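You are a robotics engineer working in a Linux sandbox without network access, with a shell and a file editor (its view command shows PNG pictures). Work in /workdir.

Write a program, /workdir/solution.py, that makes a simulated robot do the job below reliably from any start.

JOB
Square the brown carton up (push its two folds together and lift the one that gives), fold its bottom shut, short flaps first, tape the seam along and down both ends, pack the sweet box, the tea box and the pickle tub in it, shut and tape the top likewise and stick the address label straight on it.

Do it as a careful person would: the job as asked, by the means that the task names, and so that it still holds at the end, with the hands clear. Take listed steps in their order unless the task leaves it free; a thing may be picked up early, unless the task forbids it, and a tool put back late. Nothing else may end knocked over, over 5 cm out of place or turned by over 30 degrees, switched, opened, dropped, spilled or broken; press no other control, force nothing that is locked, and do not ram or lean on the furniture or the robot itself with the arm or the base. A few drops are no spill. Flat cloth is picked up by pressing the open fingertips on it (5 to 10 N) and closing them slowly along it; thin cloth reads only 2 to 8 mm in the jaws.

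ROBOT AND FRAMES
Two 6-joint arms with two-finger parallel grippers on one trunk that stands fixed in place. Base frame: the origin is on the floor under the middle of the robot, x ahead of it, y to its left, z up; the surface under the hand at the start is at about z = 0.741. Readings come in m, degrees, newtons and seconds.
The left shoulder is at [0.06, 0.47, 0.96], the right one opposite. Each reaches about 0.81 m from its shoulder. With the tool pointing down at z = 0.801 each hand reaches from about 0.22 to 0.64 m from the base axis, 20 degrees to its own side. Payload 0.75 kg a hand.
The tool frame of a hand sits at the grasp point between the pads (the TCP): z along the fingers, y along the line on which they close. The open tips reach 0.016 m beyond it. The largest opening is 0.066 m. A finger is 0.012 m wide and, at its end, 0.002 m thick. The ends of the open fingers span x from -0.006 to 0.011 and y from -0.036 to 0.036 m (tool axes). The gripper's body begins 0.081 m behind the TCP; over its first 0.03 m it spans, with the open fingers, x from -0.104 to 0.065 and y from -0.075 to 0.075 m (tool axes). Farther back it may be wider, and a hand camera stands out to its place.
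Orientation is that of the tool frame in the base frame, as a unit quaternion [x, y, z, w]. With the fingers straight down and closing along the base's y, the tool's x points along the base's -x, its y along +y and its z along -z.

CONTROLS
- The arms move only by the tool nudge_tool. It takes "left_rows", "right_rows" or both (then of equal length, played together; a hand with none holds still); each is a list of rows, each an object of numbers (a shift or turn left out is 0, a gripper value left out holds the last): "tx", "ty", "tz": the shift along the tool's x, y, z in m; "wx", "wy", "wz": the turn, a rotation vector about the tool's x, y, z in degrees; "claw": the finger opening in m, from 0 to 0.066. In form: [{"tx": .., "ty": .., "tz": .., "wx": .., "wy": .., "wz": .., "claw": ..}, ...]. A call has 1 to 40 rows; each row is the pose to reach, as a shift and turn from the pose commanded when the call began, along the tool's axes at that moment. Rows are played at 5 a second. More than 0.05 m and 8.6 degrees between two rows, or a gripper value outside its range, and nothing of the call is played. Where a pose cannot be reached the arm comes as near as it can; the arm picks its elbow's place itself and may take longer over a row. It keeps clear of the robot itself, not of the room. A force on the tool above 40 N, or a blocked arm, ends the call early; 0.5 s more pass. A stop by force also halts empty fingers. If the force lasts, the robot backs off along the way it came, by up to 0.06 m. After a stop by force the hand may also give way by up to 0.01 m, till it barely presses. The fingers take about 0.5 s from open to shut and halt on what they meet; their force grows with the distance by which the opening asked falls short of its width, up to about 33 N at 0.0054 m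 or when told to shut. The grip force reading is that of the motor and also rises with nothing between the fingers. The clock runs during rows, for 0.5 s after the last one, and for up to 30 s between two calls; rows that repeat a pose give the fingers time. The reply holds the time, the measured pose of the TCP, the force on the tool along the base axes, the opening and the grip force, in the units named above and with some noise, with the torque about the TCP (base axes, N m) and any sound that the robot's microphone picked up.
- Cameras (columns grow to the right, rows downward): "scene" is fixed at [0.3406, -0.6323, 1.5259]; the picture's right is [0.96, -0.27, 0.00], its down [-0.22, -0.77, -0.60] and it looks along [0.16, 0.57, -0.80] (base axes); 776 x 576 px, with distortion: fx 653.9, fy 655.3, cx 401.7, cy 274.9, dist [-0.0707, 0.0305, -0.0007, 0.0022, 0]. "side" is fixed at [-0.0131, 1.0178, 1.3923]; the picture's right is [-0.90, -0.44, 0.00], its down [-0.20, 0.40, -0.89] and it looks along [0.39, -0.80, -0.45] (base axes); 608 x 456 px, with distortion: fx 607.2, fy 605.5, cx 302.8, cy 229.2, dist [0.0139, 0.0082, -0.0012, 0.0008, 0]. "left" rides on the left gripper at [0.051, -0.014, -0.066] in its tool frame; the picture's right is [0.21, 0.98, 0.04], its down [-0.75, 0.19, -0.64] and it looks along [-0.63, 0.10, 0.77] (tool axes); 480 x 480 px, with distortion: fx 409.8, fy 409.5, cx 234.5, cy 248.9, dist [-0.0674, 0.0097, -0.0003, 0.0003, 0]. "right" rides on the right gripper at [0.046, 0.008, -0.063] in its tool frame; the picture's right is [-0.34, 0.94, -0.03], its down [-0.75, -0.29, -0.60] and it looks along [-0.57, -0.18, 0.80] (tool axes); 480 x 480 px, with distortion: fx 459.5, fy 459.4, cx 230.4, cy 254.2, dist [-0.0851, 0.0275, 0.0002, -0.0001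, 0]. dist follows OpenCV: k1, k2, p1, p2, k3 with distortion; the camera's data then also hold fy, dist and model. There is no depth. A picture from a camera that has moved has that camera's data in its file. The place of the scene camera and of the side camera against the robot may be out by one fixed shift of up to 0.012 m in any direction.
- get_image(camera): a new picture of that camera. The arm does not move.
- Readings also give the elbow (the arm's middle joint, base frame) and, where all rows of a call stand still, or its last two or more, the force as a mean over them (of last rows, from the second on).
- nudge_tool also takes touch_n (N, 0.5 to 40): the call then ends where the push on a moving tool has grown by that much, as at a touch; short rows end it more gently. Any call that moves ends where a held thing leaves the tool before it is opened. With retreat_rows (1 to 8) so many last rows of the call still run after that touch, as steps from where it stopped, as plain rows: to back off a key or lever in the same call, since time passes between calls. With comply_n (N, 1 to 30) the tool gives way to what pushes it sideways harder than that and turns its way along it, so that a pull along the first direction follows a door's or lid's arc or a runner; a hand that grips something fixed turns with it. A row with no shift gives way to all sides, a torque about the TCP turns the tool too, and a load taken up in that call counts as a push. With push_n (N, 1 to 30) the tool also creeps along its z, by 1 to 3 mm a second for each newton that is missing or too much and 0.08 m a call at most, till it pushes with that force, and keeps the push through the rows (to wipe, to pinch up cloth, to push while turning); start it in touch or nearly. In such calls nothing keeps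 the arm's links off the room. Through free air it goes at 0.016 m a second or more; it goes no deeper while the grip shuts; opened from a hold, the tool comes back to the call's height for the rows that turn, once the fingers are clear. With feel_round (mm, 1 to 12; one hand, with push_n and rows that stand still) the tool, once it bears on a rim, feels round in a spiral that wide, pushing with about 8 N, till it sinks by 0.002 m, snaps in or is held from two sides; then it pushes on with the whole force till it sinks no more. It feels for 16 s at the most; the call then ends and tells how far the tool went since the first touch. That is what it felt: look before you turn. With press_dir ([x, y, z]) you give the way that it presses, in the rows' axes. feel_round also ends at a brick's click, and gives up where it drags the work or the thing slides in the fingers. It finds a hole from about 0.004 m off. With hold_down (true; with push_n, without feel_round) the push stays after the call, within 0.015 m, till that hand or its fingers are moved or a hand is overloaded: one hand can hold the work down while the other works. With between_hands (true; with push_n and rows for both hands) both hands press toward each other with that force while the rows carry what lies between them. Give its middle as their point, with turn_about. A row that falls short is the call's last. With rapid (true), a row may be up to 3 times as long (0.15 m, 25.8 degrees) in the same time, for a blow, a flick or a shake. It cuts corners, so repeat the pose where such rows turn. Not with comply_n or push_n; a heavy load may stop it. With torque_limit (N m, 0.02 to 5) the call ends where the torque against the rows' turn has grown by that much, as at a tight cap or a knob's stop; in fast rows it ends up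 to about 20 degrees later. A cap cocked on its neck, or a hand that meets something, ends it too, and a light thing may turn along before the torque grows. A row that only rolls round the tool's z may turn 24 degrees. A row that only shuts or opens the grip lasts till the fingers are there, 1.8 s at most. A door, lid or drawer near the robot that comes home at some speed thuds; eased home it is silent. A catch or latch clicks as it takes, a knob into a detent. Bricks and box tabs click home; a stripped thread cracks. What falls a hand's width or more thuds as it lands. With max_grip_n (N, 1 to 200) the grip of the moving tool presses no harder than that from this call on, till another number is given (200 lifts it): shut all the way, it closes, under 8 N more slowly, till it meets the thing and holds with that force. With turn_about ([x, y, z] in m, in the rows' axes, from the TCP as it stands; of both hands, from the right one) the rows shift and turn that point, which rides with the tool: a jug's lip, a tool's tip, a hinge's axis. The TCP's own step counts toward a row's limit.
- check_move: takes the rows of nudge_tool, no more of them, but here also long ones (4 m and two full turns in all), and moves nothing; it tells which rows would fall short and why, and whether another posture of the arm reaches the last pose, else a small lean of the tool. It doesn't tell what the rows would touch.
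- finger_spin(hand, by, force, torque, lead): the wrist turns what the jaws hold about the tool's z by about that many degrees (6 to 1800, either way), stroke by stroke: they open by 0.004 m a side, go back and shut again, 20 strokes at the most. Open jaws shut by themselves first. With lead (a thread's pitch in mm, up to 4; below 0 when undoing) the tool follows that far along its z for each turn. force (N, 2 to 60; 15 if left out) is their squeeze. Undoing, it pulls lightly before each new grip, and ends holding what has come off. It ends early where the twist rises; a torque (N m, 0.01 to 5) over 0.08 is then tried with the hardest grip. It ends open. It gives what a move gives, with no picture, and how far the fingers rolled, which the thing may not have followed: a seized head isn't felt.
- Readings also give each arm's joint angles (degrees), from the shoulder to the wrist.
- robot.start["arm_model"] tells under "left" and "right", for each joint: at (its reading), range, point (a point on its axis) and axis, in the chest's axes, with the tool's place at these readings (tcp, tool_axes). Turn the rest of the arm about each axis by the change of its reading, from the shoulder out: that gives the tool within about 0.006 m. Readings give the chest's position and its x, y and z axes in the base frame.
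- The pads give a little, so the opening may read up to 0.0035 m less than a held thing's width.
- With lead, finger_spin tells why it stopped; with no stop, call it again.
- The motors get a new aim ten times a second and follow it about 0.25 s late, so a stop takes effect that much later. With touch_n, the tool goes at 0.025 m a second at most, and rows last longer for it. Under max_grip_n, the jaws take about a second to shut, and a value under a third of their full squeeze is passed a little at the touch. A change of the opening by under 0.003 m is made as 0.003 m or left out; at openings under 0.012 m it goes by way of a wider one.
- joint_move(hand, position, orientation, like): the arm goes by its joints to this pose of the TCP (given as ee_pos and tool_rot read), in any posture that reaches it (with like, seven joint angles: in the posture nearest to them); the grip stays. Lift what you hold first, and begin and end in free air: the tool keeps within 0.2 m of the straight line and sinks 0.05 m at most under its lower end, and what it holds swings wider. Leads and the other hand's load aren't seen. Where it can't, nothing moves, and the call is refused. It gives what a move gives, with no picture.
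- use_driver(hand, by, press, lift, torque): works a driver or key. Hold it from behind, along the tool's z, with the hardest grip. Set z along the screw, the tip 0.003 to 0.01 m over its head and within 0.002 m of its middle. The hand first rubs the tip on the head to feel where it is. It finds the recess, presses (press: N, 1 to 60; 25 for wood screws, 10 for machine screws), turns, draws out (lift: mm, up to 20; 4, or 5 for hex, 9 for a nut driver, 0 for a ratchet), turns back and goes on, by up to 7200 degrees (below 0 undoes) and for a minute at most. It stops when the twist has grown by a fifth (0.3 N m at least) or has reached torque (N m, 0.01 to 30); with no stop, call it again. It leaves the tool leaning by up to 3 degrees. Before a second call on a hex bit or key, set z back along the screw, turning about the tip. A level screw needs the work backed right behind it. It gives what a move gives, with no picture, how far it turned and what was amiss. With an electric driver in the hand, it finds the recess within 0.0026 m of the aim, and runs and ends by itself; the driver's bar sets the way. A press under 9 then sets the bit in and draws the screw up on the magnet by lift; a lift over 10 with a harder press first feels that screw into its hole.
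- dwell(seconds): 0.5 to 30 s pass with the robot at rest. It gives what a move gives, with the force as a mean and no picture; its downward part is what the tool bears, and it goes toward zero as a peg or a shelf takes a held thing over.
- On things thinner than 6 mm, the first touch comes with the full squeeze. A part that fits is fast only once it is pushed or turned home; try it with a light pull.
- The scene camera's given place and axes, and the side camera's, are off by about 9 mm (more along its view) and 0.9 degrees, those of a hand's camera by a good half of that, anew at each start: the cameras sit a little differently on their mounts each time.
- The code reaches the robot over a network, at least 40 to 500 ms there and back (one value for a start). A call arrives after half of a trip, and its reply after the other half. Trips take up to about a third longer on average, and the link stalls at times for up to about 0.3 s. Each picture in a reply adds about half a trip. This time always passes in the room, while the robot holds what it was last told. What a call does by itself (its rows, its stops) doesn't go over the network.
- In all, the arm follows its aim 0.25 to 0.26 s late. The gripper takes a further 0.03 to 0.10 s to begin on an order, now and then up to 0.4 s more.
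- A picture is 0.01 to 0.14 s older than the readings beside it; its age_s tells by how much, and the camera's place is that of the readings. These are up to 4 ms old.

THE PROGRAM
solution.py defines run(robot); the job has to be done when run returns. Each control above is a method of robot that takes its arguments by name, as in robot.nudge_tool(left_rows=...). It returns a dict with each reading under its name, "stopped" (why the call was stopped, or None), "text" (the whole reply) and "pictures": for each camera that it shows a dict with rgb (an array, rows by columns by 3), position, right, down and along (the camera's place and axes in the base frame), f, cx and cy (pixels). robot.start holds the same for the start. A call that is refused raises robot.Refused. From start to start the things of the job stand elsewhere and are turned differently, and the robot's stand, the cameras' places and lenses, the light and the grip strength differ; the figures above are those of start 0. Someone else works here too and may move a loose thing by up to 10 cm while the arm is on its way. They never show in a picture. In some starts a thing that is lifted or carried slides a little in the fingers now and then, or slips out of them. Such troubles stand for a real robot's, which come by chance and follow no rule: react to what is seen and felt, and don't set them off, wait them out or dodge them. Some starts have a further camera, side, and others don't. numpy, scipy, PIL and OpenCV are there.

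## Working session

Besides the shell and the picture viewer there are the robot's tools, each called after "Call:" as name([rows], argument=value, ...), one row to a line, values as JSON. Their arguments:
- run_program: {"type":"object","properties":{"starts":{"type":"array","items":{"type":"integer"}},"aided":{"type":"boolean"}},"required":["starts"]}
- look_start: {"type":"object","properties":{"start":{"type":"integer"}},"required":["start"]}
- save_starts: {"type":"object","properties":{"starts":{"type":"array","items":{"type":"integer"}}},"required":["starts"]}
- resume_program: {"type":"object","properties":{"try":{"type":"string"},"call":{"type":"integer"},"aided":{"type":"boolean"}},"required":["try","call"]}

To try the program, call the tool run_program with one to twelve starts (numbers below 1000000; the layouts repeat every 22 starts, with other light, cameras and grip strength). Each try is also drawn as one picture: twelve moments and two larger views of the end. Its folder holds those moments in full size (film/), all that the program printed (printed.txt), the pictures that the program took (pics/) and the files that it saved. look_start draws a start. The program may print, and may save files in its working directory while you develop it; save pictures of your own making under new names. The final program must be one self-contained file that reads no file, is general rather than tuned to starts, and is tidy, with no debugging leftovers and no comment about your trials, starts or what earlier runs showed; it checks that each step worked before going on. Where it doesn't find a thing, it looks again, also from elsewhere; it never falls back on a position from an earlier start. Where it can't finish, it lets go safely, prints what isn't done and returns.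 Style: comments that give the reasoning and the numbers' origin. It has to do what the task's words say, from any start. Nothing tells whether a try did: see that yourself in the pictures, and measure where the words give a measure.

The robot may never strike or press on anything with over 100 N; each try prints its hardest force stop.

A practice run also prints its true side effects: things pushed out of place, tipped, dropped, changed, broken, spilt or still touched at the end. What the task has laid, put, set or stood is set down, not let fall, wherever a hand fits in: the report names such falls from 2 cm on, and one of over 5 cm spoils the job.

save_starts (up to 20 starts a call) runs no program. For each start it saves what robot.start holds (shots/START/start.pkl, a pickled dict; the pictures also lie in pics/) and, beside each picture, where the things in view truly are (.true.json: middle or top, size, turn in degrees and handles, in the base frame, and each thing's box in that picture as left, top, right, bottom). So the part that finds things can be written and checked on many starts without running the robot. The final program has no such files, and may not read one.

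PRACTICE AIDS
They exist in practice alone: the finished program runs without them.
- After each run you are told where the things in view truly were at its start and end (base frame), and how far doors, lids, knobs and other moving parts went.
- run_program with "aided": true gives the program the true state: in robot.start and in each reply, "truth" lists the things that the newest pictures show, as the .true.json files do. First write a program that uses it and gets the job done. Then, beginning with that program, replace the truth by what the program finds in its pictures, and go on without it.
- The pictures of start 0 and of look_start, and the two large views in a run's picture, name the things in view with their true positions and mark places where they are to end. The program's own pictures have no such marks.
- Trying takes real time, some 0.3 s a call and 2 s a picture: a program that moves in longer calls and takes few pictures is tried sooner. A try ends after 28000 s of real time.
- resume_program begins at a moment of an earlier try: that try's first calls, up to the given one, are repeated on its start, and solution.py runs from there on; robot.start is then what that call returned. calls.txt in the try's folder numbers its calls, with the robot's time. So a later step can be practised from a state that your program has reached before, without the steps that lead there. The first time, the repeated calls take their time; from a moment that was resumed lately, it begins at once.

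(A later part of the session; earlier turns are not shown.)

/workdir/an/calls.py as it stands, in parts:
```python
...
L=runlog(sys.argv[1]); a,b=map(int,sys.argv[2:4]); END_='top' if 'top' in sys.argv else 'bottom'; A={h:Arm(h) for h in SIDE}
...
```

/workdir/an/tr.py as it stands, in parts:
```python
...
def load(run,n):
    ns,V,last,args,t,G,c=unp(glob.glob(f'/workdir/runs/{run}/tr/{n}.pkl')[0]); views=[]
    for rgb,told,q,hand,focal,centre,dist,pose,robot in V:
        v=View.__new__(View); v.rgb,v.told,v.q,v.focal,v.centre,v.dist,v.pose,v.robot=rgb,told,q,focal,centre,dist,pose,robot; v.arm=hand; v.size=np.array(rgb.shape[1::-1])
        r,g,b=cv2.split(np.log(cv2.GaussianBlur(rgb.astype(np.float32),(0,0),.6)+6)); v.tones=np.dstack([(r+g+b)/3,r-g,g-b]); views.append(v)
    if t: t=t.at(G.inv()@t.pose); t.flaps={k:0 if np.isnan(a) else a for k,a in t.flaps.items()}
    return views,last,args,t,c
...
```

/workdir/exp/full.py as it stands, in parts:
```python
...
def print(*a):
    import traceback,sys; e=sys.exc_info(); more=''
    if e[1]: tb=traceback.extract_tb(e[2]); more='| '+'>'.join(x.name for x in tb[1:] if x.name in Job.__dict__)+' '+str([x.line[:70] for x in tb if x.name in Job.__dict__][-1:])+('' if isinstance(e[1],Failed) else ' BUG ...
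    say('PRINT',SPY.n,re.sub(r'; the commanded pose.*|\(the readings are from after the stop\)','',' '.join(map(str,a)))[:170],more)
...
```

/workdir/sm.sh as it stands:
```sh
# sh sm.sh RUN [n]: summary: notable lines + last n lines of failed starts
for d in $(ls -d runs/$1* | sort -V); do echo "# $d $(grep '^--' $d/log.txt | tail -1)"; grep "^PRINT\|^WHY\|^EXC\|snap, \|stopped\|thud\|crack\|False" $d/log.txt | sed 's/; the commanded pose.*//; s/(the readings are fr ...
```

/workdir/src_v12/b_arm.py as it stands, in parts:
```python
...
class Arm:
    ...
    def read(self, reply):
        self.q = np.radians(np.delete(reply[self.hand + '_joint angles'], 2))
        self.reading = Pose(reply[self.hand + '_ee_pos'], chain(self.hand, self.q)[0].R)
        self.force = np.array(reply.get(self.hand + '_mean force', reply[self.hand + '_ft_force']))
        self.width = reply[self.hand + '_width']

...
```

Call:
run_program(starts=[30,46,51,33,38,56], aided=true)

```text
start 30: the program ran to its end; ended at 273 s after 111 calls; force stops 0; side effects: none; picture: runs/076_start30/film.png
truly, at the start (base frame, m): brown carton middle [0.351, -0.248, 0.743], turned -106.0 degrees; sweet box middle [0.34, 0.116, 0.759], turned 96.0 degrees; brown carton inside top [0.308, -0.235, 0.82], turned -106.0 degrees; tea box middle [0.413, 0.008, 0.761], turned 146.0 degrees; pickle tub middle [0.288, -0.042, 0.764], turned -104.0 degrees; address label middle [0.539, -0.07, 0.817], turned -96.0 degrees; leaflet middle [0.577, -0.415, 0.874], turned -99.0 degrees; brown carton front top flap middle [0.436, -0.272, 0.743], turned to 0.0 degrees (shut 90.0, open 0.0); brown carton left top flap middle [0.441, -0.242, 0.75], turned to 0.0 degrees (shut 90.0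, open 0.0); brown carton back top flap middle [0.395, -0.416, 0.752], turned to 0.0 degrees (shut 90.0, open 0.0); brown carton left wall middle [0.359, -0.219, 0.75], turned to 2.0 degrees (shut 90.0, open 0.0); brown carton back wall middle [0.31, -0.392, 0.752], turned to 178.0 degrees (shut 90.0, open 0.0); brown carton left bottom flap middle [0.278, -0.195, 0.75], turned to 0.0 degrees (shut 90.0, open 0.0); brown carton front bottom flap middle [0.266, -0.223, 0.743], turned to 0.0 degrees (shut 90.0, open 0.0); brown carton back bottom flap middle [0.224, -0.367, 0.752], turned to 0.0 degrees (shut 90.0, open 0.0); label feeder middle [0.565, -0.073, 0.779], turned -96.0 degrees
truly, at the end (base frame, m): brown carton middle [0.351, -0.248, 0.743], turned -106.0 degrees; sweet box middle [0.34, 0.116, 0.759], turned 96.0 degrees; brown carton inside top [0.308, -0.235, 0.82], turned -106.0 degrees; tea box middle [0.413, 0.008, 0.761], turned 146.0 degrees; pickle tub middle [0.288, -0.042, 0.764], turned -104.0 degrees; address label middle [0.539, -0.07, 0.817], turned -96.0 degrees; brown carton back wall middle [0.31, -0.392, 0.752], turned to 178.0 degrees (shut 90.0, open 0.0); brown carton back top flap middle [0.395, -0.416, 0.752], turned to 0.0 degrees (shut 90.0, open 0.0); brown carton back bottom flap middle [0.224, -0.367, 0.752], turned to 0.0 degrees (shut 90.0, open 0.0); leaflet middle [0.577, -0.415, 0.874], turned -99.0 degrees
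truly, parts that move: brown carton front top flap turns from 90 (shut) to 0 (open) degrees: 0 at the start, 0 to 0 on the way, 0 at the end; brown carton left top flap turns from 90 (shut) to 0 (open) degrees: 0 at the start, 0 to 0 on the way, 0 at the end; brown carton back top flap turns from 90 (shut) to 0 (open) degrees: 0 at the start, 0 to 0 on the way, 0 at the end; brown carton left wall turns from 90 (shut) to 0 (open) degrees: 2 at the start, 2 to 2 on the way, 2 at the end; brown carton back wall turns from 90 (shut) to 0 (open) degrees: 178 at the start, 178 to 178 on the way, 178 at the end; brown carton left bottom flap turns from 90 (shut) to 0 (open) degrees: 0 at the start, 0 to 0 on the way, 0 at the end; brown carton front bottom flap turns from 90 (shut) to 0 (open) degrees: 0 at the start, 0 to 0 on the way, 0 at the end; brown carton back bottom flap turns from 90 (shut) to 0 (open) degrees: 0 at the start, 0 to 0 on the way, 0 at the end

start 46: the program ran to its end; ended at 1224 s after 625 calls; force stops 1, the hardest at 40 N; side effects: none; picture: runs/076_start46/film.png
truly, at the start (base frame, m): brown carton middle [0.401, -0.193, 0.748], turned -75.0 degrees; sweet box middle [0.331, -0.009, 0.765], turned 146.0 degrees; brown carton inside top [0.358, -0.204, 0.824], turned -75.0 degrees; tea box middle [0.418, 0.049, 0.767], turned -93.0 degrees; pickle tub middle [0.377, 0.201, 0.766], turned 176.0 degrees; address label middle [0.532, 0.028, 0.821], turned -98.0 degrees; brown carton back wall middle [0.439, -0.338, 0.757], turned to 178.0 degrees (shut 90.0, open 0.0); brown carton back bottom flap middle [0.353, -0.36, 0.757], turned to 0.0 degrees (shut 90.0, open 0.0); brown carton left wall middle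 [0.394, -0.164, 0.754], turned to 2.0 degrees (shut 90.0, open 0.0); brown carton right wall middle [0.447, -0.367, 0.75], turned to 2.0 degrees (shut 90.0, open 0.0); brown carton front bottom flap middle [0.315, -0.215, 0.748], turned to 0.0 degrees (shut 90.0, open 0.0); brown carton left bottom flap middle [0.311, -0.185, 0.754], turned to 0.0 degrees (shut 90.0, open 0.0); brown carton right bottom flap middle [0.365, -0.388, 0.75], turned to -0.0 degrees (shut 90.0, open 0.0); brown carton back top flap middle [0.525, -0.315, 0.757], turned to 0.0 degrees (shut 90.0, open 0.0); brown carton front top flap middle [0.487, -0.17, 0.748], turned to 0.0 degrees (shut 90.0, open 0.0); brown carton left top flap middle [0.476, -0.142, 0.754], turned to 0.0 degrees (shut 90.0, open 0.0)
truly, at the end (base frame, m): brown carton middle [0.356, -0.191, 0.798], turned 162.0 degrees; sweet box middle [0.443, -0.159, 0.772], turned 75.0 degrees; brown carton inside top [0.379, -0.118, 0.754], turned 162.0 degrees; tea box middle [0.299, -0.12, 0.774], turned -105.0 degrees; pickle tub middle [0.37, -0.151, 0.77], turned -103.0 degrees; address label middle [0.391, -0.088, 0.851], turned -107.0 degrees; roti cloth middle [0.431, 0.421, 0.765], its own corners [[0.432, 0.465, 0.747], [0.464, 0.404, 0.747], [0.376, 0.346, 0.749], [0.386, 0.463, 0.777]], 17% lying open; brown carton front top flap middle [0.367, -0.154, 0.849], turned to 90.2 degrees (shut 90.0, open 0.0)
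truly, parts that move: brown carton back wall turns from 90 (shut) to 0 (open) degrees: 178 at the start, 45 to 178 on the way, 90.7 at the end; brown carton back bottom flap turns from 90 (shut) to 0 (open) degrees: 0 at the start, -17.3 to 90.9 on the way, 90 at the end; brown carton left wall turns from 90 (shut) to 0 (open) degrees: 2 at the start, 2 to 135 on the way, 89.3 at the end; brown carton right wall turns from 90 (shut) to 0 (open) degrees: 2 at the start, 2 to 135 on the way, 89.3 at the end; brown carton front bottom flap turns from 90 (shut) to 0 (open) degrees: 0 at the start, -0.8 to 90.4 on the way, 90 at the end; brown carton left bottom flap turns from 90 (shut) to 0 (open) degrees: 0 at the start, -0.8 to 115.6 on the way, 89.7 at the end; brown carton right bottom flap turns from 90 (shut) to 0 (open) degrees: -0 at the start, -0 to 103 on the way, 89.7 at the end; brown carton back top flap turns from 90 (shut) to 0 (open) degrees: 0 at the start, -88.6 to 91.2 on the way, 90.3 at the end

start 51: the program ran to its end; ended at 1292 s after 650 calls; force stops 0; side effects: none; picture: runs/076_start51/film.png
truly, at the start (base frame, m): brown carton middle [0.36, -0.242, 0.747], turned -69.0 degrees; sweet box middle [0.501, -0.094, 0.763], turned 16.0 degrees; brown carton inside top [0.318, -0.257, 0.823], turned -69.0 degrees; tea box middle [0.351, 0.102, 0.765], turned -169.0 degrees; pickle tub middle [0.323, 0.021, 0.767], turned -96.0 degrees; address label middle [0.506, 0.092, 0.82], turned -59.0 degrees; brown carton back wall middle [0.414, -0.382, 0.756], turned to 178.0 degrees (shut 90.0, open 0.0); label feeder middle [0.529, 0.106, 0.782], turned -59.0 degrees; brown carton back top flap middle [0.497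, -0.35, 0.756], turned to 0.0 degrees (shut 90.0, open 0.0); brown carton right wall middle [0.424, -0.41, 0.749], turned to 2.0 degrees (shut 90.0, open 0.0); brown carton right top flap middle [0.504, -0.379, 0.749], turned to -0.0 degrees (shut 90.0, open 0.0); brown carton back bottom flap middle [0.331, -0.413, 0.756], turned to 0.0 degrees (shut 90.0, open 0.0); brown carton left top flap middle [0.429, -0.183, 0.753], turned to 0.0 degrees (shut 90.0, open 0.0); brown carton right bottom flap middle [0.345, -0.44, 0.749], turned to -0.0 degrees (shut 90.0, open 0.0); brown carton left wall middle [0.349, -0.213, 0.753], turned to 2.0 degrees (shut 90.0, open 0.0); brown carton front top flap middle [0.443, -0.21, 0.747], turned to 0.0 degrees (shut 90.0, open 0.0)
truly, at the end (base frame, m): brown carton middle [0.347, -0.142, 0.797], turned 155.0 degrees; sweet box middle [0.437, -0.112, 0.771], turned 69.0 degrees; brown carton inside top [0.379, -0.073, 0.753], turned 155.0 degrees; tea box middle [0.302, -0.071, 0.773], turned -117.0 degrees; pickle tub middle [0.362, -0.109, 0.77], turned -85.0 degrees; address label middle [0.396, -0.043, 0.85], turned -114.0 degrees; roti cloth middle [0.437, 0.401, 0.764], its own corners [[0.441, 0.444, 0.746], [0.469, 0.381, 0.746], [0.377, 0.33, 0.748], [0.395, 0.445, 0.776]], 17% lying open; red tape gun middle [0.447, -0.603, 0.774], turned 3.0 degrees
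truly, parts that move: brown carton back wall turns from 90 (shut) to 0 (open) degrees: 178 at the start, 45 to 178 on the way, 90.8 at the end; brown carton back top flap turns from 90 (shut) to 0 (open) degrees: 0 at the start, -89.1 to 90.8 on the way, 90.3 at the end; brown carton right wall turns from 90 (shut) to 0 (open) degrees: 2 at the start, 2 to 135 on the way, 89.2 at the end; brown carton right top flap turns from 90 (shut) to 0 (open) degrees: -0 at the start, -0 to 115.7 on the way, 90 at the end; brown carton back bottom flap turns from 90 (shut) to 0 (open) degrees: 0 at the start, -13.4 to 91 on the way, 90 at the end; brown carton left top flap turns from 90 (shut) to 0 (open) degrees: 0 at the start, -1.4 to 104.7 on the way, 90 at the end; brown carton right bottom flap turns from 90 (shut) to 0 (open) degrees: -0 at the start, -0 to 103.3 on the way, 89.7 at the end; brown carton left wall turns from 90 (shut) to 0 (open) degrees: 2 at the start, 2 to 135 on the way, 89.2 at the end

start 33: the program ran to its end; ended at 1255 s after 944 calls; force stops 0; side effects: none; picture: runs/076_start33/film.png
truly, at the start (base frame, m): brown carton middle [0.301, -0.249, 0.745], turned -80.0 degrees; sweet box middle [0.328, 0.031, 0.76], turned -95.0 degrees; brown carton inside top [0.258, -0.256, 0.821], turned -80.0 degrees; tea box middle [0.39, -0.083, 0.762], turned -127.0 degrees; pickle tub middle [0.402, 0.139, 0.764], turned 158.0 degrees; address label middle [0.588, -0.056, 0.818], turned -94.0 degrees; brown carton right top flap middle [0.416, -0.412, 0.747], turned to -0.0 degrees (shut 90.0, open 0.0); brown carton back top flap middle [0.414, -0.381, 0.754], turned to 0.0 degrees (shut 90.0, open 0.0); brown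 carton back wall middle [0.327, -0.396, 0.754], turned to 178.0 degrees (shut 90.0, open 0.0); red tape gun middle [0.311, -0.605, 0.772], turned -43.0 degrees; brown carton back bottom flap middle [0.239, -0.411, 0.754], turned to 0.0 degrees (shut 90.0, open 0.0); leaflet middle [0.679, -0.404, 0.876], turned -109.0 degrees; brown carton front top flap middle [0.389, -0.234, 0.745], turned to 0.0 degrees (shut 90.0, open 0.0); brown carton left top flap middle [0.38, -0.205, 0.751], turned to 0.0 degrees (shut 90.0, open 0.0); brown carton left wall middle [0.296, -0.219, 0.751], turned to 2.0 degrees (shut 90.0, open 0.0); brown carton front bottom flap middle [0.214, -0.263, 0.745], turned to 0.0 degrees (shut 90.0, open 0.0)
truly, at the end (base frame, m): brown carton middle [0.321, -0.134, 0.869], turned -26.0 degrees; sweet box middle [0.551, 0.145, 0.76], turned -33.0 degrees; brown carton inside top [0.355, -0.065, 0.914], turned -26.0 degrees; tea box middle [0.54, 0.548, 0.762], turned 8.0 degrees; pickle tub middle [0.419, 0.586, 0.764], turned -177.0 degrees; address label middle [0.588, -0.056, 0.818], turned -94.0 degrees; brown carton front bottom flap middle [0.338, -0.099, 0.92], turned to 90.1 degrees (shut 90.0, open 0.0); red tape gun middle [0.28, -0.702, 0.77], turned 108.0 degrees
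truly, parts that move: brown carton right top flap turns from 90 (shut) to 0 (open) degrees: -0 at the start, -0 to 1.1 on the way, 0.5 at the end; brown carton back top flap turns from 90 (shut) to 0 (open) degrees: 0 at the start, -3.7 to 1.7 on the way, -1 at the end; brown carton back wall turns from 90 (shut) to 0 (open) degrees: 178 at the start, 45 to 178 on the way, 91.5 at the end; brown carton back bottom flap turns from 90 (shut) to 0 (open) degrees: 0 at the start, -13 to 91 on the way, 90.3 at the end; brown carton front top flap turns from 90 (shut) to 0 (open) degrees: 0 at the start, 0 to 4.1 on the way, 1.8 at the end; brown carton left top flap turns from 90 (shut) to 0 (open) degrees: 0 at the start, -1.4 to 0 on the way, -1.3 at the end; brown carton left wall turns from 90 (shut) to 0 (open) degrees: 2 at the start, 2 to 135 on the way, 88.5 at the end; brown carton front bottom flap turns from 90 (shut) to 0 (open) degrees: 0 at the start, -0.9 to 90.4 on the way, 90.1 at the end

start 38: the program ran to its end; ended at 1019 s after 641 calls; force stops 0; side effects: none; picture: runs/076_start38/film.png
truly, at the start (base frame, m): brown carton middle [0.504, -0.144, 0.734], turned -103.0 degrees; sweet box middle [0.345, 0.173, 0.75], turned -94.0 degrees; brown carton inside top [0.461, -0.134, 0.811], turned -103.0 degrees; tea box middle [0.336, 0.026, 0.752], turned -63.0 degrees; pickle tub middle [0.407, 0.035, 0.752], turned 170.0 degrees; address label middle [0.514, 0.153, 0.808], turned -80.0 degrees; brown carton back bottom flap middle [0.384, -0.27, 0.743], turned to 0.0 degrees (shut 90.0, open 0.0); brown carton front bottom flap middle [0.418, -0.124, 0.734], turned to 0.0 degrees (shut 90.0, open 0.0); brown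 carton left bottom flap middle [0.428, -0.095, 0.741], turned to 0.0 degrees (shut 90.0, open 0.0); brown carton right bottom flap middle [0.381, -0.3, 0.737], turned to -0.0 degrees (shut 90.0, open 0.0); brown carton back wall middle [0.471, -0.29, 0.743], turned to 178.0 degrees (shut 90.0, open 0.0); brown carton left wall middle [0.511, -0.114, 0.741], turned to 2.0 degrees (shut 90.0, open 0.0); brown carton right wall middle [0.464, -0.319, 0.737], turned to 2.0 degrees (shut 90.0, open 0.0); brown carton back top flap middle [0.557, -0.31, 0.743], turned to 0.0 degrees (shut 90.0, open 0.0); brown carton front top flap middle [0.591, -0.164, 0.734], turned to 0.0 degrees (shut 90.0, open 0.0); brown carton left top flap middle [0.594, -0.133, 0.741], turned to 0.0 degrees (shut 90.0, open 0.0)
truly, at the end (base frame, m): brown carton middle [0.322, -0.082, 0.785], turned 158.0 degrees; sweet box middle [0.41, -0.046, 0.757], turned 73.0 degrees; brown carton inside top [0.35, -0.01, 0.74], turned 158.0 degrees; tea box middle [0.272, -0.012, 0.759], turned -111.0 degrees; pickle tub middle [0.337, -0.046, 0.756], turned -68.0 degrees; address label middle [0.514, 0.153, 0.808], turned -80.0 degrees; roti cloth middle [0.373, 0.451, 0.751], its own corners [[0.369, 0.494, 0.733], [0.408, 0.437, 0.733], [0.328, 0.37, 0.735], [0.324, 0.487, 0.763]], 17% lying open; brown carton front top flap middle [0.312, -0.107, 0.863], turned to -44.7 degrees (shut 90.0, open 0.0)
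truly, parts that move: brown carton back bottom flap turns from 90 (shut) to 0 (open) degrees: 0 at the start, -16.7 to 90.8 on the way, 90 at the end; brown carton front bottom flap turns from 90 (shut) to 0 (open) degrees: 0 at the start, -0.6 to 90.4 on the way, 90 at the end; brown carton left bottom flap turns from 90 (shut) to 0 (open) degrees: 0 at the start, -1.5 to 116.2 on the way, 89.7 at the end; brown carton right bottom flap turns from 90 (shut) to 0 (open) degrees: -0 at the start, -0 to 104.1 on the way, 89.7 at the end; brown carton back wall turns from 90 (shut) to 0 (open) degrees: 178 at the start, 45 to 178 on the way, 91.2 at the end; brown carton left wall turns from 90 (shut) to 0 (open) degrees: 2 at the start, 2 to 135 on the way, 88.8 at the end; brown carton right wall turns from 90 (shut) to 0 (open) degrees: 2 at the start, 2 to 135 on the way, 88.8 at the end; brown carton back top flap turns from 90 (shut) to 0 (open) degrees: 0 at the start, -90 to 8.2 on the way, -45 at the end

start 56: the program ran to its end; ended at 1127 s after 660 calls; force stops 0; side effects: none; picture: runs/076_start56/film.png
truly, at the start (base frame, m): brown carton middle [0.521, -0.136, 0.739], turned -100.0 degrees; sweet box middle [0.503, 0.224, 0.755], turned 170.0 degrees; brown carton inside top [0.477, -0.128, 0.816], turned -100.0 degrees; tea box middle [0.677, 0.255, 0.757], turned -166.0 degrees; pickle tub middle [0.443, 0.086, 0.758], turned -101.0 degrees; address label middle [0.617, 0.14, 0.813], turned -81.0 degrees; brown carton back bottom flap middle [0.409, -0.269, 0.748], turned to 0.0 degrees (shut 90.0, open 0.0); brown carton front bottom flap middle [0.434, -0.121, 0.739], turned to 0.0 degrees (shut 90.0, open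 0.0); brown carton right bottom flap middle [0.407, -0.299, 0.742], turned to -0.0 degrees (shut 90.0, open 0.0); brown carton left bottom flap middle [0.443, -0.092, 0.746], turned to 0.0 degrees (shut 90.0, open 0.0); brown carton back wall middle [0.496, -0.284, 0.748], turned to 178.0 degrees (shut 90.0, open 0.0); brown carton left wall middle [0.526, -0.106, 0.746], turned to 2.0 degrees (shut 90.0, open 0.0); brown carton back top flap middle [0.584, -0.299, 0.748], turned to 0.0 degrees (shut 90.0, open 0.0); brown carton front top flap middle [0.609, -0.151, 0.739], turned to 0.0 degrees (shut 90.0, open 0.0); brown carton left top flap middle [0.61, -0.121, 0.746], turned to 0.0 degrees (shut 90.0, open 0.0); roti cloth middle [0.558, 0.517, 0.756], its own corners [[0.564, 0.561, 0.738], [0.588, 0.496, 0.738], [0.494, 0.45, 0.74], [0.518, 0.564, 0.768]], 17% lying open
truly, at the end (base frame, m): brown carton middle [0.354, -0.101, 0.79], turned -180.0 degrees; sweet box middle [0.424, -0.04, 0.762], turned -93.0 degrees; brown carton inside top [0.354, -0.024, 0.745], turned -180.0 degrees; tea box middle [0.287, -0.045, 0.764], turned 84.0 degrees; pickle tub middle [0.353, -0.058, 0.761], turned 61.0 degrees; address label middle [0.617, 0.14, 0.813], turned -81.0 degrees; brown carton front top flap middle [0.355, -0.128, 0.868], turned to -44.6 degrees (shut 90.0, open 0.0)
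truly, parts that move: brown carton back bottom flap turns from 90 (shut) to 0 (open) degrees: 0 at the start, -24.4 to 90.8 on the way, 90 at the end; brown carton front bottom flap turns from 90 (shut) to 0 (open) degrees: 0 at the start, -0.6 to 90.4 on the way, 90 at the end; brown carton right bottom flap turns from 90 (shut) to 0 (open) degrees: -0 at the start, -0 to 102.9 on the way, 89.7 at the end; brown carton left bottom flap turns from 90 (shut) to 0 (open) degrees: 0 at the start, 0 to 116.9 on the way, 89.7 at the end; brown carton back wall turns from 90 (shut) to 0 (open) degrees: 178 at the start, 45 to 178 on the way, 87.6 at the end; brown carton left wall turns from 90 (shut) to 0 (open) degrees: 2 at the start, 2 to 135 on the way, 92.4 at the end; brown carton back top flap turns from 90 (shut) to 0 (open) degrees: 0 at the start, -87.9 to 8.7 on the way, -5.2 at the end; brown carton front top flap turns from 90 (shut) to 0 (open) degrees: 0 at the start, -89.7 to 2.1 on the way, -44.6 at the end
```

```bash
cd /workdir; sh sm.sh 076 260 | head -90
```

```text
# runs/076_start30 -- planning where to work
PRINT 82 Trouble with planning where to work: there is no room on the table to fill the carton | prepare ['self.plan.make()']
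PRINT 91 Trouble with planning where to work: there is no room on the table to open the carton | prepare ['self.plan.make()']
PRINT 100 Trouble with planning where to work: there is no room on the table to open the carton | prepare ['self.plan.make()']
PRINT 109 Trouble with planning where to work: there is no room on the table to open the carton | prepare ['self.plan.make()']
EXC gave up
# runs/076_start33 -- taping the bottom
PRINT 326 the tape is not cut | end_strip ["raise Failed('the tape is not cut')"]
taped 353 False [8,7,8,7,7,8,7,7,7,7,7,6,6] [-1,-1,-2,-1,-1,-1,-1,-1,-2,-1,-1,-1,-1] [_,_,_,_,6,6,6,6,6,6,6,6,5] [_,_,_,_,-1,-2,-1,-2,-2,-2,-2,-1,-1] | [9,10,9,9] [-2,-2,-2,-2] | [0,1,1,2] [1,0,0,0] |
confirm #360 tape gun False
taped 426 False [7,7,7,8,8,7,8,7,7,7,7,6,7] [-1,-1,-1,-1,-1,-1,-1,-1,-1,-2,-1,-1,-1] [_,_,_,6,6,7,6,6,6,6,6,5,5] [_,_,_,-1,-1,-1,-1,-2,-2,-2,-1,-1,-1] | [9,11,9,8] [-2,-3,-2,-2] | [0,1,1,1] [1,1,0,1] |
confirm #430 tape gun False
TEXT 463 ['heard: snap, rip, rip']
TEXT 474 ['stopped (right hand): the held thing left the tool
PRINT 474 the tape gun slipped out of the hand; trying again | lay_strip>put_back ['self.body.begin(Move(arm.hand, arm.width, [(0, [over, low])], touches=']
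confirm #488 tape gun False
spot #493 tape gun False
confirm #501 tape gun False
spot #506 tape gun False
confirm #514 tape gun False
spot #519 tape gun False
confirm #527 tape gun False
spot #532 tape gun False
spot #536 tape gun False
confirm #544 tape gun False
spot #549 tape gun False
spot #553 tape gun False
spot #557 tape gun False
spot #561 tape gun False
spot #565 tape gun False
spot #569 tape gun False
spot #573 tape gun False
spot #578 tape gun False
spot #582 tape gun False
spot #586 tape gun False
spot #590 tape gun False
PRINT 594 Trouble with taping the bottom: the tape gun is not where it seems to be | tape>persist>lay_strip>take_gun>approach ["raise Failed(f'the {thing.name} is not where it seems to be')"]
confirm #607 tape gun False
confirm #619 tape gun False
spot #624 tape gun False
spot #628 tape gun False
confirm #636 tape gun False
spot #641 tape gun False
spot #645 tape gun False
spot #649 tape gun False
spot #653 tape gun False
spot #657 tape gun False
spot #661 tape gun False
spot #665 tape gun False
spot #669 tape gun False
spot #673 tape gun False
spot #677 tape gun False
spot #681 tape gun False
confirm #689 tape gun False
PRINT 694 Trouble with taping the bottom: the tape gun is not where it seems to be | tape>persist>lay_strip>take_gun>approach ["raise Failed(f'the {thing.name} is not where it seems to be')"]
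confirm #707 tape gun False
spot #712 tape gun False
spot #716 tape gun False
spot #720 tape gun False
spot #724 tape gun False
spot #728 tape gun False
spot #732 tape gun False
confirm #740 tape gun False
share 758 red 0.04 27 36 False
spot #764 tape gun False
spot #768 tape gun False
spot #772 tape gun False
spot #776 tape gun False
spot #780 tape gun False
spot #784 tape gun False
spot #788 tape gun False
spot #792 tape gun False
spot #796 tape gun False
PRINT 800 Trouble with taping the bottom: the tape gun is not where it seems to be | tape>persist>lay_strip>take_gun>approach ["raise Failed(f'the {thing.name} is not where it seems to be')"]
spot #813 tape gun False
spot #818 tape gun False
spot #822 tape gun False
spot #826 tape gun False
spot #830 tape gun False
spot #834 tape gun False
spot #838 tape gun False
spot #842 tape gun False
spot #846 tape gun False
spot #850 tape gun False
spot #854 tape gun False
PRINT 862 the fingers came down on the tape gun; trying again | lay_strip>take_gun>ready_gun>shift_gun>grasp ["raise Missed(f'the fingers came down on the {thing.name}')"]
confirm #874 tape gun False
spot #879 tape gun False
spot #883 tape gun False
confirm #891 tape gun False
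```

```bash
cd /workdir && sed -i 's/| cut -c1-${2:-230}/| grep -v "^spot #\\|^confirm #" | cut -c1-${2:-230}/' sm.sh; sh sm.sh 076_start38 260 | head -24;  sh sm.sh 076_start46 260 | head -20; sh sm.sh 076_start5 260 | head -40
```

```text
# runs/076_start38 -- shutting the top
share 402 pink 0.23 46 49 False
PRINT 507 Trouble with shutting the top: a move was stopped: left hand out of reach, approached as far as the arm can | shut>watch_flaps ['carton = self.bench.watch(arms, corners=(80, 96) if unsure and self.be']
WHY the left arm finds no room for its move
WHY left opt2 f1 gap -0.010 to trunk at 16/23 p=[284,53,860]
PRINT 556 Trouble with shutting the top: the left arm finds no room for its move | shut>wring ['way, = body.begin(wringing(lid, rest), .015)']
WHY the left arm finds no room for its move
WHY left opt2 f1 gap -0.009 to trunk at 16/23 p=[285,54,860]
PRINT 593 Trouble with shutting the top: the left arm finds no room for its move | shut>wring ['way, = body.begin(wringing(lid, rest), .015)']
WHY the left arm finds no room for its move
WHY left opt2 f1 gap -0.009 to trunk at 16/23 p=[285,53,860]
PRINT 630 Trouble with shutting the top: the left arm finds no room for its move | shut>wring ['way, = body.begin(wringing(lid, rest), .015)']
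EXC gave up
# runs/076_start46 -- tidying up
TEXT 473 ['stopped in row 29 (right hand): the force on the tool passed its limit at 40 N 
PRINT 473 Trouble with shutting the top: a move was stopped: stopped in row 29 (right hand): the force on the tool passed its limit at 40 N  | shut>shut_long>fold ['self.body.move_both({arm: [arm.pressing(pose, force, tip) for pose, fo']
TEXT 542 ['heard: snap, rip']
TEXT 554 ['heard: snap, rip']
# runs/076_start51 -- tidying up
share 456 yellow 0.33 47 49 False
TEXT 574 ['heard: snap, rip']
TEXT 586 ['heard: snap, rip']
# runs/076_start56 -- shutting the top
PRINT 501 Trouble with shutting the top: a move was stopped: left hand out of reach, approached as far as the arm can | shut>watch_flaps ['carton = self.bench.watch(arms, corners=(80, 96) if unsure and self.be']
PRINT 575 Trouble with shutting the top: the left hand does not hold the far long flap down | shut>shut_long ["raise Failed('the left hand does not hold the far long flap down')"]
WHY the left arm finds no room for its move
WHY left opt2 f1 gap -0.000 to trunk at 9/15 p=[283,8,865]
PRINT 615 Trouble with shutting the top: the left arm finds no room for its move | shut>wring ['way, = body.begin(wringing(lid, rest), .015)']
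WHY the left arm finds no room for its move
WHY left opt2 f1 gap -0.000 to trunk at 9/15 p=[282,9,865]
PRINT 654 Trouble with shutting the top: the left arm finds no room for its move | shut>wring ['way, = body.begin(wringing(lid, rest), .015)']
EXC gave up
```

```bash
cd /workdir && cat src/b_arm.py | sed -n 95,332p
```

```text
        if load is not None:
            near = np.concatenate([near, load])
        return float(min(gaps.min(), (finger_solids or solids).distance(tool @ near).min()))

    def boxes(self, q=None, opening=None):
        q = self.q if q is None else q
        own = arm_boxes(self.hand, q + self.errors[:6], self.width if opening is None else opening)
        return [b.moved(self.foot()) for b in own] + [b.moved(self.pose_at(q)) for b in self.load]


class Body:
    """Both arms: straight moves by rows, and moves by the joints round what is in the way."""

    def __init__(self, robot):
        self.robot = robot
        self.left, self.right = self.arms = Arm('left'), Arm('right')
        self.things = {}                # name: boxes of all that the arms have to keep clear of
        self.scene_errors = np.zeros(6)     # shift and tilt of the scene camera
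        self.chance = np.random.default_rng(0)
        self.heard = ''                 # the sounds since this was last emptied
        self.note(robot.start)
        for arm in self.arms:
            arm.take_stock()

    def note(self, reply):
        """Take in a reply. Gives why the call fell short, if it did."""
        self.reply = reply
        self.heard += str(reply.get('heard') or '')
        stop = str(reply.get('stopped') or ''.join(key for key in reply if 'out of reach' in key))
        for arm in self.arms:
            arm.read(reply)
            if stop:
                arm.take_stock()
        for arm in self.arms:
            if arm.width < arm.grasp - .012 or arm.holding and f'({arm.hand} hand): the held thing left' in stop:
                name = arm.holding.name
                arm.carry(False)
                raise Missed(f'the {name} slipped out of the hand')
        return stop

    def other(self, arm):
        return self.right if arm is self.left else self.left

    def solids(self, arm=None, without=(), extra=()):
        """What stands in the room; for an arm, the other arm as well."""
        boxes = TRUNK + [b for name, bs in self.things.items() if name not in without for b in bs] + list(extra)
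        return Solids(boxes + (self.other(arm).boxes() if arm else []))

    def play(self, rows, claws, ease=1., **options):
        """Play one pose a row for each arm in `rows`."""
        first, count = 0, len(next(iter(rows.values())))
        while first < count:
            angles = {arm: [arm.solve(pose.shifted(arm.trim), arm.flipped)
                            for pose in poses[first:first + 40]] for arm, poses in rows.items()}
            if any(q is None or (q < JOINT_LOW).any() or (q > JOINT_HIGH).any() for path in angles.values() for q in path):
                raise OutOfReach('an arm does not reach')
            call = {}
            for arm, path in angles.items():
                start = arm.order.inv()
                steps = [start @ arm.order_for(q, ease) for q in path]
                arm.order, arm.aim = arm.order @ steps[-1], rows[arm][first + len(path) - 1]
                call[arm.hand + '_rows'] = [
                    dict(zip(ROW_KEYS, [*s.p.tolist(), *np.degrees(to_vec(s.R)).tolist()])) for s in steps]
                if claws.get(arm) is not None:
                    for row, claw in zip(call[arm.hand + '_rows'], np.broadcast_to(claws[arm], count)[first:]):
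                        row['claw'] = float(claw)
            stop = self.note(self.robot.nudge_tool(**call, **options))
            # Card that slides off both fingers is reported as lost even if the hand only pushed it.
            if slid := re.search(r'in row (\d+) .* the held thing left', stop):
                first += int(slid[1])
                self.move_both({arm: [poses[first - 1]] for arm, poses in rows.items()}, rest=0)
            elif stop:
                raise Stopped(f'a move was stopped: {stop}')
            else:
                first += 40

    def move(self, arm, poses, step=.025, turn=7., rest=1, claw=None, **options):
        """Go straight through the poses. `rest` rows at the end let the lagging arm arrive."""
        poses = between([arm.aim] + (poses if isinstance(poses, list) else [poses]), step, turn)[1:]
        self.play({arm: poses + poses[-1:] * rest}, {arm: claw}, **options)

    def move_both(self, ways, step=.025, turn=7., rest=1, **options):
        """As move, for both arms in step; `ways` gives each as many poses."""
        rows = {arm: [arm.aim] for arm in ways}
        for goals in zip(*ways.values()):
            pairs = [(rows[arm][-1], goal) for arm, goal in zip(ways, goals)]
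            n = max(len(between(pair, step, turn)) - 1 for pair in pairs)
            for arm, (a, b) in zip(ways, pairs):
                rows[arm] += [a.toward(b, k / n) for k in range(1, n + 1)]
        self.play({arm: r[1:] + r[-1:] * rest for arm, r in rows.items()}, {}, **options)

    def grip(self, arm, opening, **options):
        self.move(arm, arm.aim, rest=3, claw=opening, **options)
        return arm.width

    def settle(self, *arms):
        """Take out most of what the hands, in free air, still lie off their aims."""
        for arm in arms:
            arm.trim = np.clip(arm.trim + .75 * (arm.aim.p - arm.pose.p), -.012, .012)
        self.move_both({arm: [arm.aim] for arm in arms})

    def creep(self, arm, goal, stages=3):
        """Go straight to the goal in stages, and before each take out what the hand lies beside its line."""
        start, way = arm.aim, unit(goal.p - arm.aim.p)
        for k in range(1, stages + 1):
            off = arm.aim.p - arm.pose.p
            arm.trim = np.clip(arm.trim + .75 * (off - way * (off @ way)), -.012, .012)
            self.move(arm, start.toward(goal, k / stages), step=.008)

    def wait(self, seconds):
        self.note(self.robot.dwell(seconds=seconds))

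    def route(self, arm, goal, margin):
        """Joint angles to pass on the way to `goal`: none, or the shortest free one of many random detours."""
        solids, load, start = self.solids(arm), skin_of(arm.load), arm.q
        lever = np.array([.6, .6, .45, .2, .25, .14]) + (.1 if arm.load else 0)    # metres swept per radian

        def gap(q):
            return arm.clearance(q, arm.width, solids, load=load)

        ends = [(q, gap(q) - .002) for q in (start, goal)]

        def free(a, b):
            n = int(norm((b - a) * lever) / .02) + 2
            for k in sorted(range(1, n + 1), key=lambda k: -(k & -k)):      # coarse steps first
                q = a + (b - a) * k / n
                # The ends may lie nearer to things than the margin; it grows with the way from them.
                if gap(q) < min(margin, *(g + .12 * norm((q - end) * lever) for end, g in ends)):
                    return False
            return True

        def detour(q):
            return np.clip(q + self.chance.normal([0, -.3, -.1, 0, 0, 0], [.3, .25, .3, .4, .4, .4]) * self.chance.uniform(.2, 1.5),
                           JOINT_LOW + .1, JOINT_HIGH - .1)

        def way_out(q):
            """The roomiest of some places to which the hand can go straight from q."""
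            paths = [arm.follow([arm.pose_at(q).back(.03).shifted(shift)], q[4] + arm.errors[4] < 0) for shift in self.chance.normal(.04 * UP, .04, (60, 3))]
            return max([q] + [path[0] for path in paths if path is not None and free(q, path[0])], key=gap)

        if free(start, goal):
            return []
        for count in (40, 100, 300, 600):
            first, last = ([way_out(start)], [way_out(goal)]) if count > 40 else ([], [])
            ways = [[]] + [[detour(start + (goal - start) * self.chance.random())] for _ in range(count)]
            ways += [[detour(start), detour(goal)] for _ in range(count)]
            ways = [first + w + last for w in ways if all(q[2] > .5 and abs(q[4]) > .1 and chain(arm.hand, q)[1][3, 0] > .1 for q in w)]
            for way in sorted(ways, key=lambda w: np.linalg.norm(np.diff([start, *w, goal], axis=0) * lever, axis=1).sum()):
                if all(free(a, b) for a, b in zip([start, *way], [*way, goal])):
                    return way
        raise NoRoom(f'no free way for the {arm.hand} arm')

    def go(self, arm, goal, margin=.03):
        """Move by the joints, through free air, to the joint angles `goal`."""
        arm.trim = np.zeros(3)
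        for q in self.route(arm, goal, margin) + [goal]:
            self.swing(arm, q)

    def swing(self, arm, q, depth=0):
        start = arm.aim_q = arm.q
        order = arm.order_for(q)
        try:
            reply = self.robot.joint_move(hand=arm.hand, position=order.p.tolist(), like=np.insert(np.degrees(q), 2, 0).tolist(),
                                          orientation=Rotation.from_matrix(order.R).as_quat().tolist())
        except self.robot.Refused as refusal:
            # joint_move refuses ways that bulge or sink much; their halves do so less.
            if depth == 3:
                raise Failed(f'the {arm.hand} arm cannot go on: {refusal}')
            self.swing(arm, (start + q) / 2, depth + 1)
            self.swing(arm, q, depth + 1)
            return
        arm.aim, arm.order = arm.pose_at(q), order
        if self.note(reply):
            raise Stopped(f'the {arm.hand} arm was stopped on its way')

    def park(self, arm):
        """Fold the arm up over its own side of the trunk, out of the other's way."""
        self.go(arm, np.radians([5, -35, 105, 0, 85, 0]))
        arm.idle = True

    def choose(self, move, ignored=(), alone=False, enough=.02):
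        """The best option of a move that the arm can follow, as (joint angles, poses, ...).

        Costs count in metres of clearance, and more clearance than `enough` earns nothing.
        """
        arm, best, best_score = getattr(self, move.hand), None, -np.inf
        solids = [self.solids(None if alone else arm, (*ignored, *move.ignores, *more)) for more in ((), move.touches)]
        load = skin_of(move.load)
        for option in sorted(move.options, key=lambda o: o[0]):
            if enough - option[0] <= best_score:
                break
            poses = between(option[1], .04, 12.)
            for flip in (False, True):
                path = arm.follow(poses, flip)
                if path is None:
                    continue
                cost = option[0] + .0005 * np.abs(path[0] - arm.q).max() + .02 * max(0., .45 - np.abs(path[:, 4]).min())
                gap = enough
                for q in path[::-1]:
                    gap = min(gap, arm.clearance(q, move.opening, *solids, load))
                    if gap < move.least or gap - cost <= best_score:
                        break
                else:
                    best, best_score = (path, *option[1:]), gap - cost
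        if best is None:
            raise NoRoom(f'the {arm.hand} arm finds no room for its move')
        return best

    def can(self, move, ignored=()):
        with suppress(NoRoom):
            return self.choose(move, ignored, alone=True, enough=max(move.least, .006))

    def begin(self, move, margin=.025, alone=False):
        """Bring the hand, opened as the move needs it, to where the move begins. Gives (poses, ...)."""
        arm = getattr(self, move.hand)
        other = self.other(arm)
        path, *chosen = self.choose(move, alone=alone or other.idle)
        if other.idle:
            passing = [*np.linspace(arm.q, path[0], 12), *path]
            if min(arm.clearance(q, OPEN, Solids(other.boxes()), load=skin_of(arm.load)) for q in passing) < .05:
                self.park(other)
        if not arm.holding and abs(arm.width - move.opening) > .003:
            self.grip(arm, move.opening)
        self.go(arm, path[0], margin)
        arm.idle = False
        return chosen


class Move:
    """The ways in which a hand can do something, as options of (cost, poses, ...).

    The whole arm may come near the things that it `ignores`; the fingers and their load may
    also come near those that it `touches`. To all else the gap is to be `least` or more.
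    """

    def __init__(self, hand, opening, options, ignores=(), touches=(), load=(), least=.003):
        self.hand, self.opening, self.options = hand, opening, options
        self.ignores, self.touches, self.load, self.least = ignores, touches, load, least
```

```bash
cd /workdir && ./py an/calls.py 076_start38/ 498 510; grep -n "TEXT 50[0-9]\|REFUSED" runs/076_start38/log.txt | cut -c1-400; ./py an/calls.py 076_start56/ 494 503; grep -n "TEXT 50[0-9]\|TEXT 49" runs/076_start56/log.txt | cut -c1-400
```

```text
498 n r7 [470,-87,860] F[1,0,2] w66 C[377,-108,785] y156 t90 w89 [90,?,90,90]  
499 n l2 [277,10,887] F[0,6,1] w30 r2 [469,-87,857] F[0,0,2] w66 C[377,-108,785] y156 t90 w89 [90,?,90,90]  
500 n l24 [344,-20,827] F[-2,4,6] w30 r24 [461,-87,851] F[0,-1,-2] w66 C[376,-109,785] y155 t90 w89 [90,90,90,?]  
501 n l7 [344,-17,815] F[0,0,7] w30 r7 [466,-87,890] F[1,1,-2] w66 C[376,-109,785] y155 t90 w89 [?,90,90,90]  
502 n l20 [348,-12,811] F[2,-3,2] w30 r20 [398,-55,841] F[4,1,7] w66 C[349,-95,785] y155 t90 w89 [?,90,90,90]  
503 n r5 [394,-56,825] F[2,2,6] w66 C[349,-95,785] y155 t90 w89 [90,90,90,90]  
504 n l7 [286,12,889] F[10,-11,7] w30 r7 [369,-48,811] F[-4,4,4] w65 C[314,-76,785] y157 t90 w89 [90,?,90,90]  
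505 n r4 [367,-50,817] F[-2,5,-1] w65 C[311,-75,785] y157 t90 w89 [90,?,90,90]  
506 n r4 [367,-50,823] F[-4,2,-2] w65 C[311,-75,785] y158 t90 w89 [90,?,90,90]  
507 n l4 [285,13,887] F[0,2,0] w66 C[321,-81,785] y158 t90 w89 [90,?,90,90]  
508 n r2 [376,-54,828] F[1,6,0] w66 C[322,-82,785] y158 t90 w89 [90,?,90,90]  
509 n r4 [376,-54,828] F[2,5,0] w66 C[322,-82,785] y158 t90 w89 [90,?,90,90]  
510 n r4 [379,-65,857] F[2,3,-3] w66 C[322,-82,785] y158 t90 w89 [90,90,90,?]  
35:REFUSED joint_move it found no way there; nothing moved
36:REFUSED joint_move it found no way there; nothing moved
37:REFUSED joint_move it found no way there; nothing moved
38:REFUSED joint_move it found no way there; nothing moved
45:REFUSED joint_move it found no way there; nothing moved
72:TEXT 507 ["left hand out of reach, approached as far as the arm can: row 1 (row 1: the arm can't take that pose from this posture; short by 0.0 m and 3.0 degrees)"]
494 n r7 [524,-102,864] F[1,0,2] w66 C[419,-105,790] y148 t90 w89 [90,?,90,90]  
495 n l2 [347,23,890] F[3,-6,-3] w30 r2 [524,-101,860] F[-2,-2,1] w66 C[419,-105,790] y148 t90 w89 [90,?,90,90]  
496 n l23 [411,-17,830] F[-2,4,5] w30 r23 [519,-97,857] F[7,5,-1] w66 C[419,-105,790] y148 t90 w89 [90,90,90,90]  
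497 n l7 [410,-15,821] F[2,-3,8] w30 r7 [525,-101,894] F[1,0,-3] w66 C[419,-105,790] y148 t90 w89 [?,90,90,90]  
498 n l20 [409,-11,814] F[0,0,5] w30 r20 [473,-72,844] F[5,-2,6] w66 C[375,-78,790] y148 t90 w89 [?,90,90,90]  
499 n r5 [472,-74,831] F[5,-3,9] w66 C[375,-78,790] y148 t90 w89 [90,90,90,90]  
500 n l8 [351,21,903] F[8,-8,12] w30 r8 [455,-59,831] F[0,-1,16] w66 C[359,-65,790] y150 t90 w89 [90,?,90,90]  
501 n l4 [350,21,902] F[0,0,0] w66 C[359,-65,790] y150 t90 w89 [90,?,90,90]  
502 n r2 [456,-59,831] F[3,3,16] w66 C[359,-65,790] y150 t90 w89 [90,?,90,90]  
503 n r4 [456,-59,831] F[3,2,16] w66 C[359,-65,790] y150 t90 w89 [90,?,90,90]  
68:TEXT 501 ["left hand out of reach, approached as far as the arm can: row 1 (row 1: the arm can't take that pose from this posture; short by 0.0 m and 4.0 degrees)"]
```

```bash
cd /workdir && cat dev.py | head -50; cat an/calls.py; cat > an/slide.py <<'E'
import sys,glob,pickle,re,numpy as np
for d in sorted(glob.glob('runs/'+sys.argv[1])):
    try: L=pickle.load(open(d+'/log.pkl','rb'))
    except Exception: continue
    ck={m[1]:int(m[2]) for m in re.finditer(r'CK (s\d+) #(\d+)',open(d+'/log.txt').read())}
    def C(n):
        for e in L[::-1]:
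            if e['n']<=n:
                for t in e['reply'].get('truth') or []:
                    if t['name']=='brown carton': return np.array(t['centre'][:2])*1e3,t['yaw']
    out=d
    for a,b in(('s6','s7'),('s7','s8'),('s14','s15'),('s15','s16')):
        if a in ck:
            (p,y),(q,z)=C(ck[a]),C(ck.get(b,10000)); out+=f' | {a} {np.round(q-p).astype(int).tolist()} {(z-y+180)%360-180:.0f}'
    print(out)
E
./py an/slide.py '07[0-6]*'
```

```text
"""from dev import * : loads the sources into this namespace (offline analysis)"""
import sys,glob,os
_src=''.join(open(f).read() for f in sorted(glob.glob('/workdir/src/[a-z]_*.py'))+['/workdir/src/dbg.py'])
_cwd=os.getcwd(); os.makedirs('/tmp/mock',exist_ok=True); os.chdir('/tmp/mock'); exec(compile(_src,'src','exec')); os.chdir(_cwd)
def ck(run,n):
    g=glob.glob(f'/workdir/runs/{run}'+('' if run[-1]=='/' else '*')+f'/ck/{n}.pkl'); assert n>0
    return unp(g[0]) if g else ck(run,n-1)
def runlog(run): return pickle.load(open(glob.glob(f'/workdir/runs/{run}'+('' if run[-1]=='/' else '*')+'/log.pkl')[0],'rb'))
say=print
import json
def truth(n):
    T={}
    for f in glob.glob(f'/workdir/shots/{n}/pics/*.true.json'):
        for t in json.load(open(f))['things']: T[t['name']]=t
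    return T
def shot(n): return pickle.load(open(f'/workdir/shots/{n}/start.pkl','rb'))
LAY=pickle.load(open('/workdir/an/lay.pkl','rb'))
class Rb:
    def __init__(s,start): s.start=start
def views_of(run,upto=10**9):
    """body and the Views of a run"""
    L=runlog(run); b=Body(Rb(L[0]['reply'])); V=[]
    for e in L[1:upto]:
        if e['kind']=='get_image':
            (c,p),=e['reply']['pictures'].items(); v=View(p,b,getattr(b,c,None)); v.n=e['n']; v.truth={t['name']:t for t in e['reply'].get('truth') or []}; V.append(v)
        else: b.note(e['reply'])
    return b,V
def shot_view(n):
    s=shot(n); b=Body(Rb(s)); return b,View(s['pictures']['scene'],b)
def mont(ims,cols,w,name='/workdir/v/a.png'):
    ims=[cv2.resize(i,(w,int(w*i.shape[0]/i.shape[1])),interpolation=cv2.INTER_AREA) for i in ims]; h=max(i.shape[0] for i in ims)
    ims=[np.pad(i,((0,h-i.shape[0]),(0,0),(0,0))) for i in ims]; ims+=[ims[0]*0]*(-len(ims)%cols)
    cv2.imwrite(name,np.vstack([np.hstack(ims[i:i+cols]) for i in range(0,len(ims),cols)])[...,::-1])
np.set_printoptions(precision=2,suppress=True,linewidth=200)
def job_view(run,n,L=None):
    """the Job as it was before picture n, and that picture's View"""
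    L=L or {e['n']:e for e in runlog(run)}; m=n
    while not glob.glob(f'/workdir/runs/{run}'+('' if run[-1]=='/' else '*')+f'/ck/{m}.pkl'):
        m-=1; assert m>0
    job=ck(run,m)[2]; (c,p),=L[n]['reply']['pictures'].items(); v=View(p,job.body,getattr(job.body,c,None)); v.truth={t['name']:t for t in L[n]['reply'].get('truth') or []}
    return job,v
"""./py an/calls.py RUN a b [top] : readings and truth of calls a..b"""
from dev import *
L=runlog(sys.argv[1]); a,b=map(int,sys.argv[2:4]); END_='top' if 'top' in sys.argv else 'bottom'; A={h:Arm(h) for h in SIDE}
for e in L:
    if a<=e['n']<=b and e['kind'] not in('start',):
        r=e['reply']; s=f"{e['n']} {e['kind'][:1]}"
        if e['kind']!='get_image':
            for j,h in enumerate(SIDE):
                if h+'_rows' in e['kw'] or e['kw'].get('hand')==h or 'both' in sys.argv:
                    A[h].errors=e['errors'][j]; A[h].read(r); s+=f" {h[0]}{len(e['kw'].get(h+'_rows',[]))} {I(A[h].pose@TIP*1e3)} F{I(A[h].force)} w{A[h].width*1e3:.0f}"
        else: s+=' '+e['kw']['camera']
        T={t['name']:t for t in r.get('truth') or []}; c=T.get('brown carton'); g=lambda n:(lambda v:'?' if v is None else round(v))(T.get('brown carton '+n,{}).get('now'))
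        if c: s+=f" C{I(np.array(c['centre'])*1e3)} y{c['yaw']:.0f} t{c['tilt']} w{g('left wall')} "+str([g(n+f' {END_} flap') for n in('left','right','front','back')]).replace("'","").replace(' ','')
        for n in sys.argv[4:]:
            for k,t in T.items():
                if n in k and 'carton' not in k: s+=f" {n}{I(np.array(t['centre'])*1e3)} y{t['yaw']:.0f} t{t['tilt']}"
        print(s,r.get('heard') or '',(r.get('stopped') or '')[:70])
runs/070_start11 | s6 [-5, -7] -1 | s7 [0, -1] 0
runs/070_start24
runs/070_start26
runs/070_start29 | s6 [-1, -8] -2 | s7 [-1, -3] 1 | s14 [-10, -1] 1 | s15 [1, 0] 0
runs/070_start31 | s6 [-6, -2] -2 | s7 [-1, -2] 1 | s14 [-13, 3] 2 | s15 [1, 0] 0
runs/070_start34 | s6 [-3, -4] -2 | s7 [0, -1] 0 | s14 [-11, 4] 1 | s15 [0, 0] 0
runs/070_start35 | s6 [-1, -3] -1 | s7 [-2, -3] 0
runs/070_start5 | s6 [0, -4] -1 | s7 [0, -2] 1 | s14 [28, 38] 11
runs/071_start0
runs/072_start14 | s6 [0, -5] -1 | s7 [0, -2] 0 | s14 [-6, -1] 1 | s15 [1, 0] 0
runs/072_start15 | s6 [0, -4] -1 | s7 [0, -3] 0 | s14 [2, 2] 0 | s15 [0, 1] 0
runs/072_start17 | s6 [0, -4] -1 | s7 [0, -2] 0 | s14 [-7, -3] 1 | s15 [1, -1] 0
runs/072_start18 | s6 [0, -4] -1 | s7 [-1, -2] 0 | s14 [-10, 4] 0 | s15 [0, -1] 0
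runs/072_start19 | s6 [1, -4] -1 | s7 [0, -2] 0 | s14 [-2, -1] 0 | s15 [0, 0] 0
runs/072_start20 | s6 [-1, -3] -2 | s7 [-2, -2] 1
runs/072_start21 | s6 [0, -6] -1 | s7 [0, -1] 0 | s14 [-8, 2] 1 | s15 [1, 0] 0
runs/072_start24 | s6 [1, -4] -1 | s7 [0, -3] 0 | s14 [2, -1] 0 | s15 [0, 0] 0
runs/073_start25 | s6 [-1, -7] -2 | s7 [0, -1] 0 | s14 [-7, -3] 0 | s15 [0, 0] 0
runs/073_start26 | s6 [-3, -2] -1 | s7 [-2, -2] 0 | s14 [-7, 4] -1 | s15 [0, 0] 1
runs/073_start27 | s6 [-1, -6] -2 | s7 [0, -1] 0 | s14 [-7, 1] 0 | s15 [0, 0] 0
runs/073_start33 | s6 [-5, -4] -1 | s7 [76, -60] 30
runs/073_start35 | s6 [0, -2] -1 | s7 [-2, -3] 0 | s14 [-4, 0] 0 | s15 [0, 0] 1
runs/073_start37 | s6 [-3, -5] 0 | s7 [0, 0] 0 | s14 [-10, 0] 1 | s15 [1, 0] 0
runs/073_start42 | s6 [-3, -2] -2 | s7 [-1, -2] 0 | s14 [-2, 1] 0 | s15 [0, -1] 0
runs/073_start46
runs/074_start33
runs/075_start17
runs/075_start27
runs/075_start33
runs/075_start35
runs/075_start6
runs/076_start30
runs/076_start33 | s6 [-3, -6] -1 | s7 [1, -2] 0
runs/076_start38 | s6 [0, -4] -1 | s7 [-1, -2] 0 | s14 [-55, 26] 2
runs/076_start46 | s6 [-1, -5] -2 | s7 [-1, -2] 0 | s14 [5, -8] 5 | s15 [1, -1] 0
runs/076_start51 | s6 [0, -5] -2 | s7 [-1, -2] 0 | s14 [0, 1] -1 | s15 [0, -1] 0
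runs/076_start56 | s6 [-1, -1] -1 | s7 [-2, -4] 0 | s14 [-65, 4] 32
```

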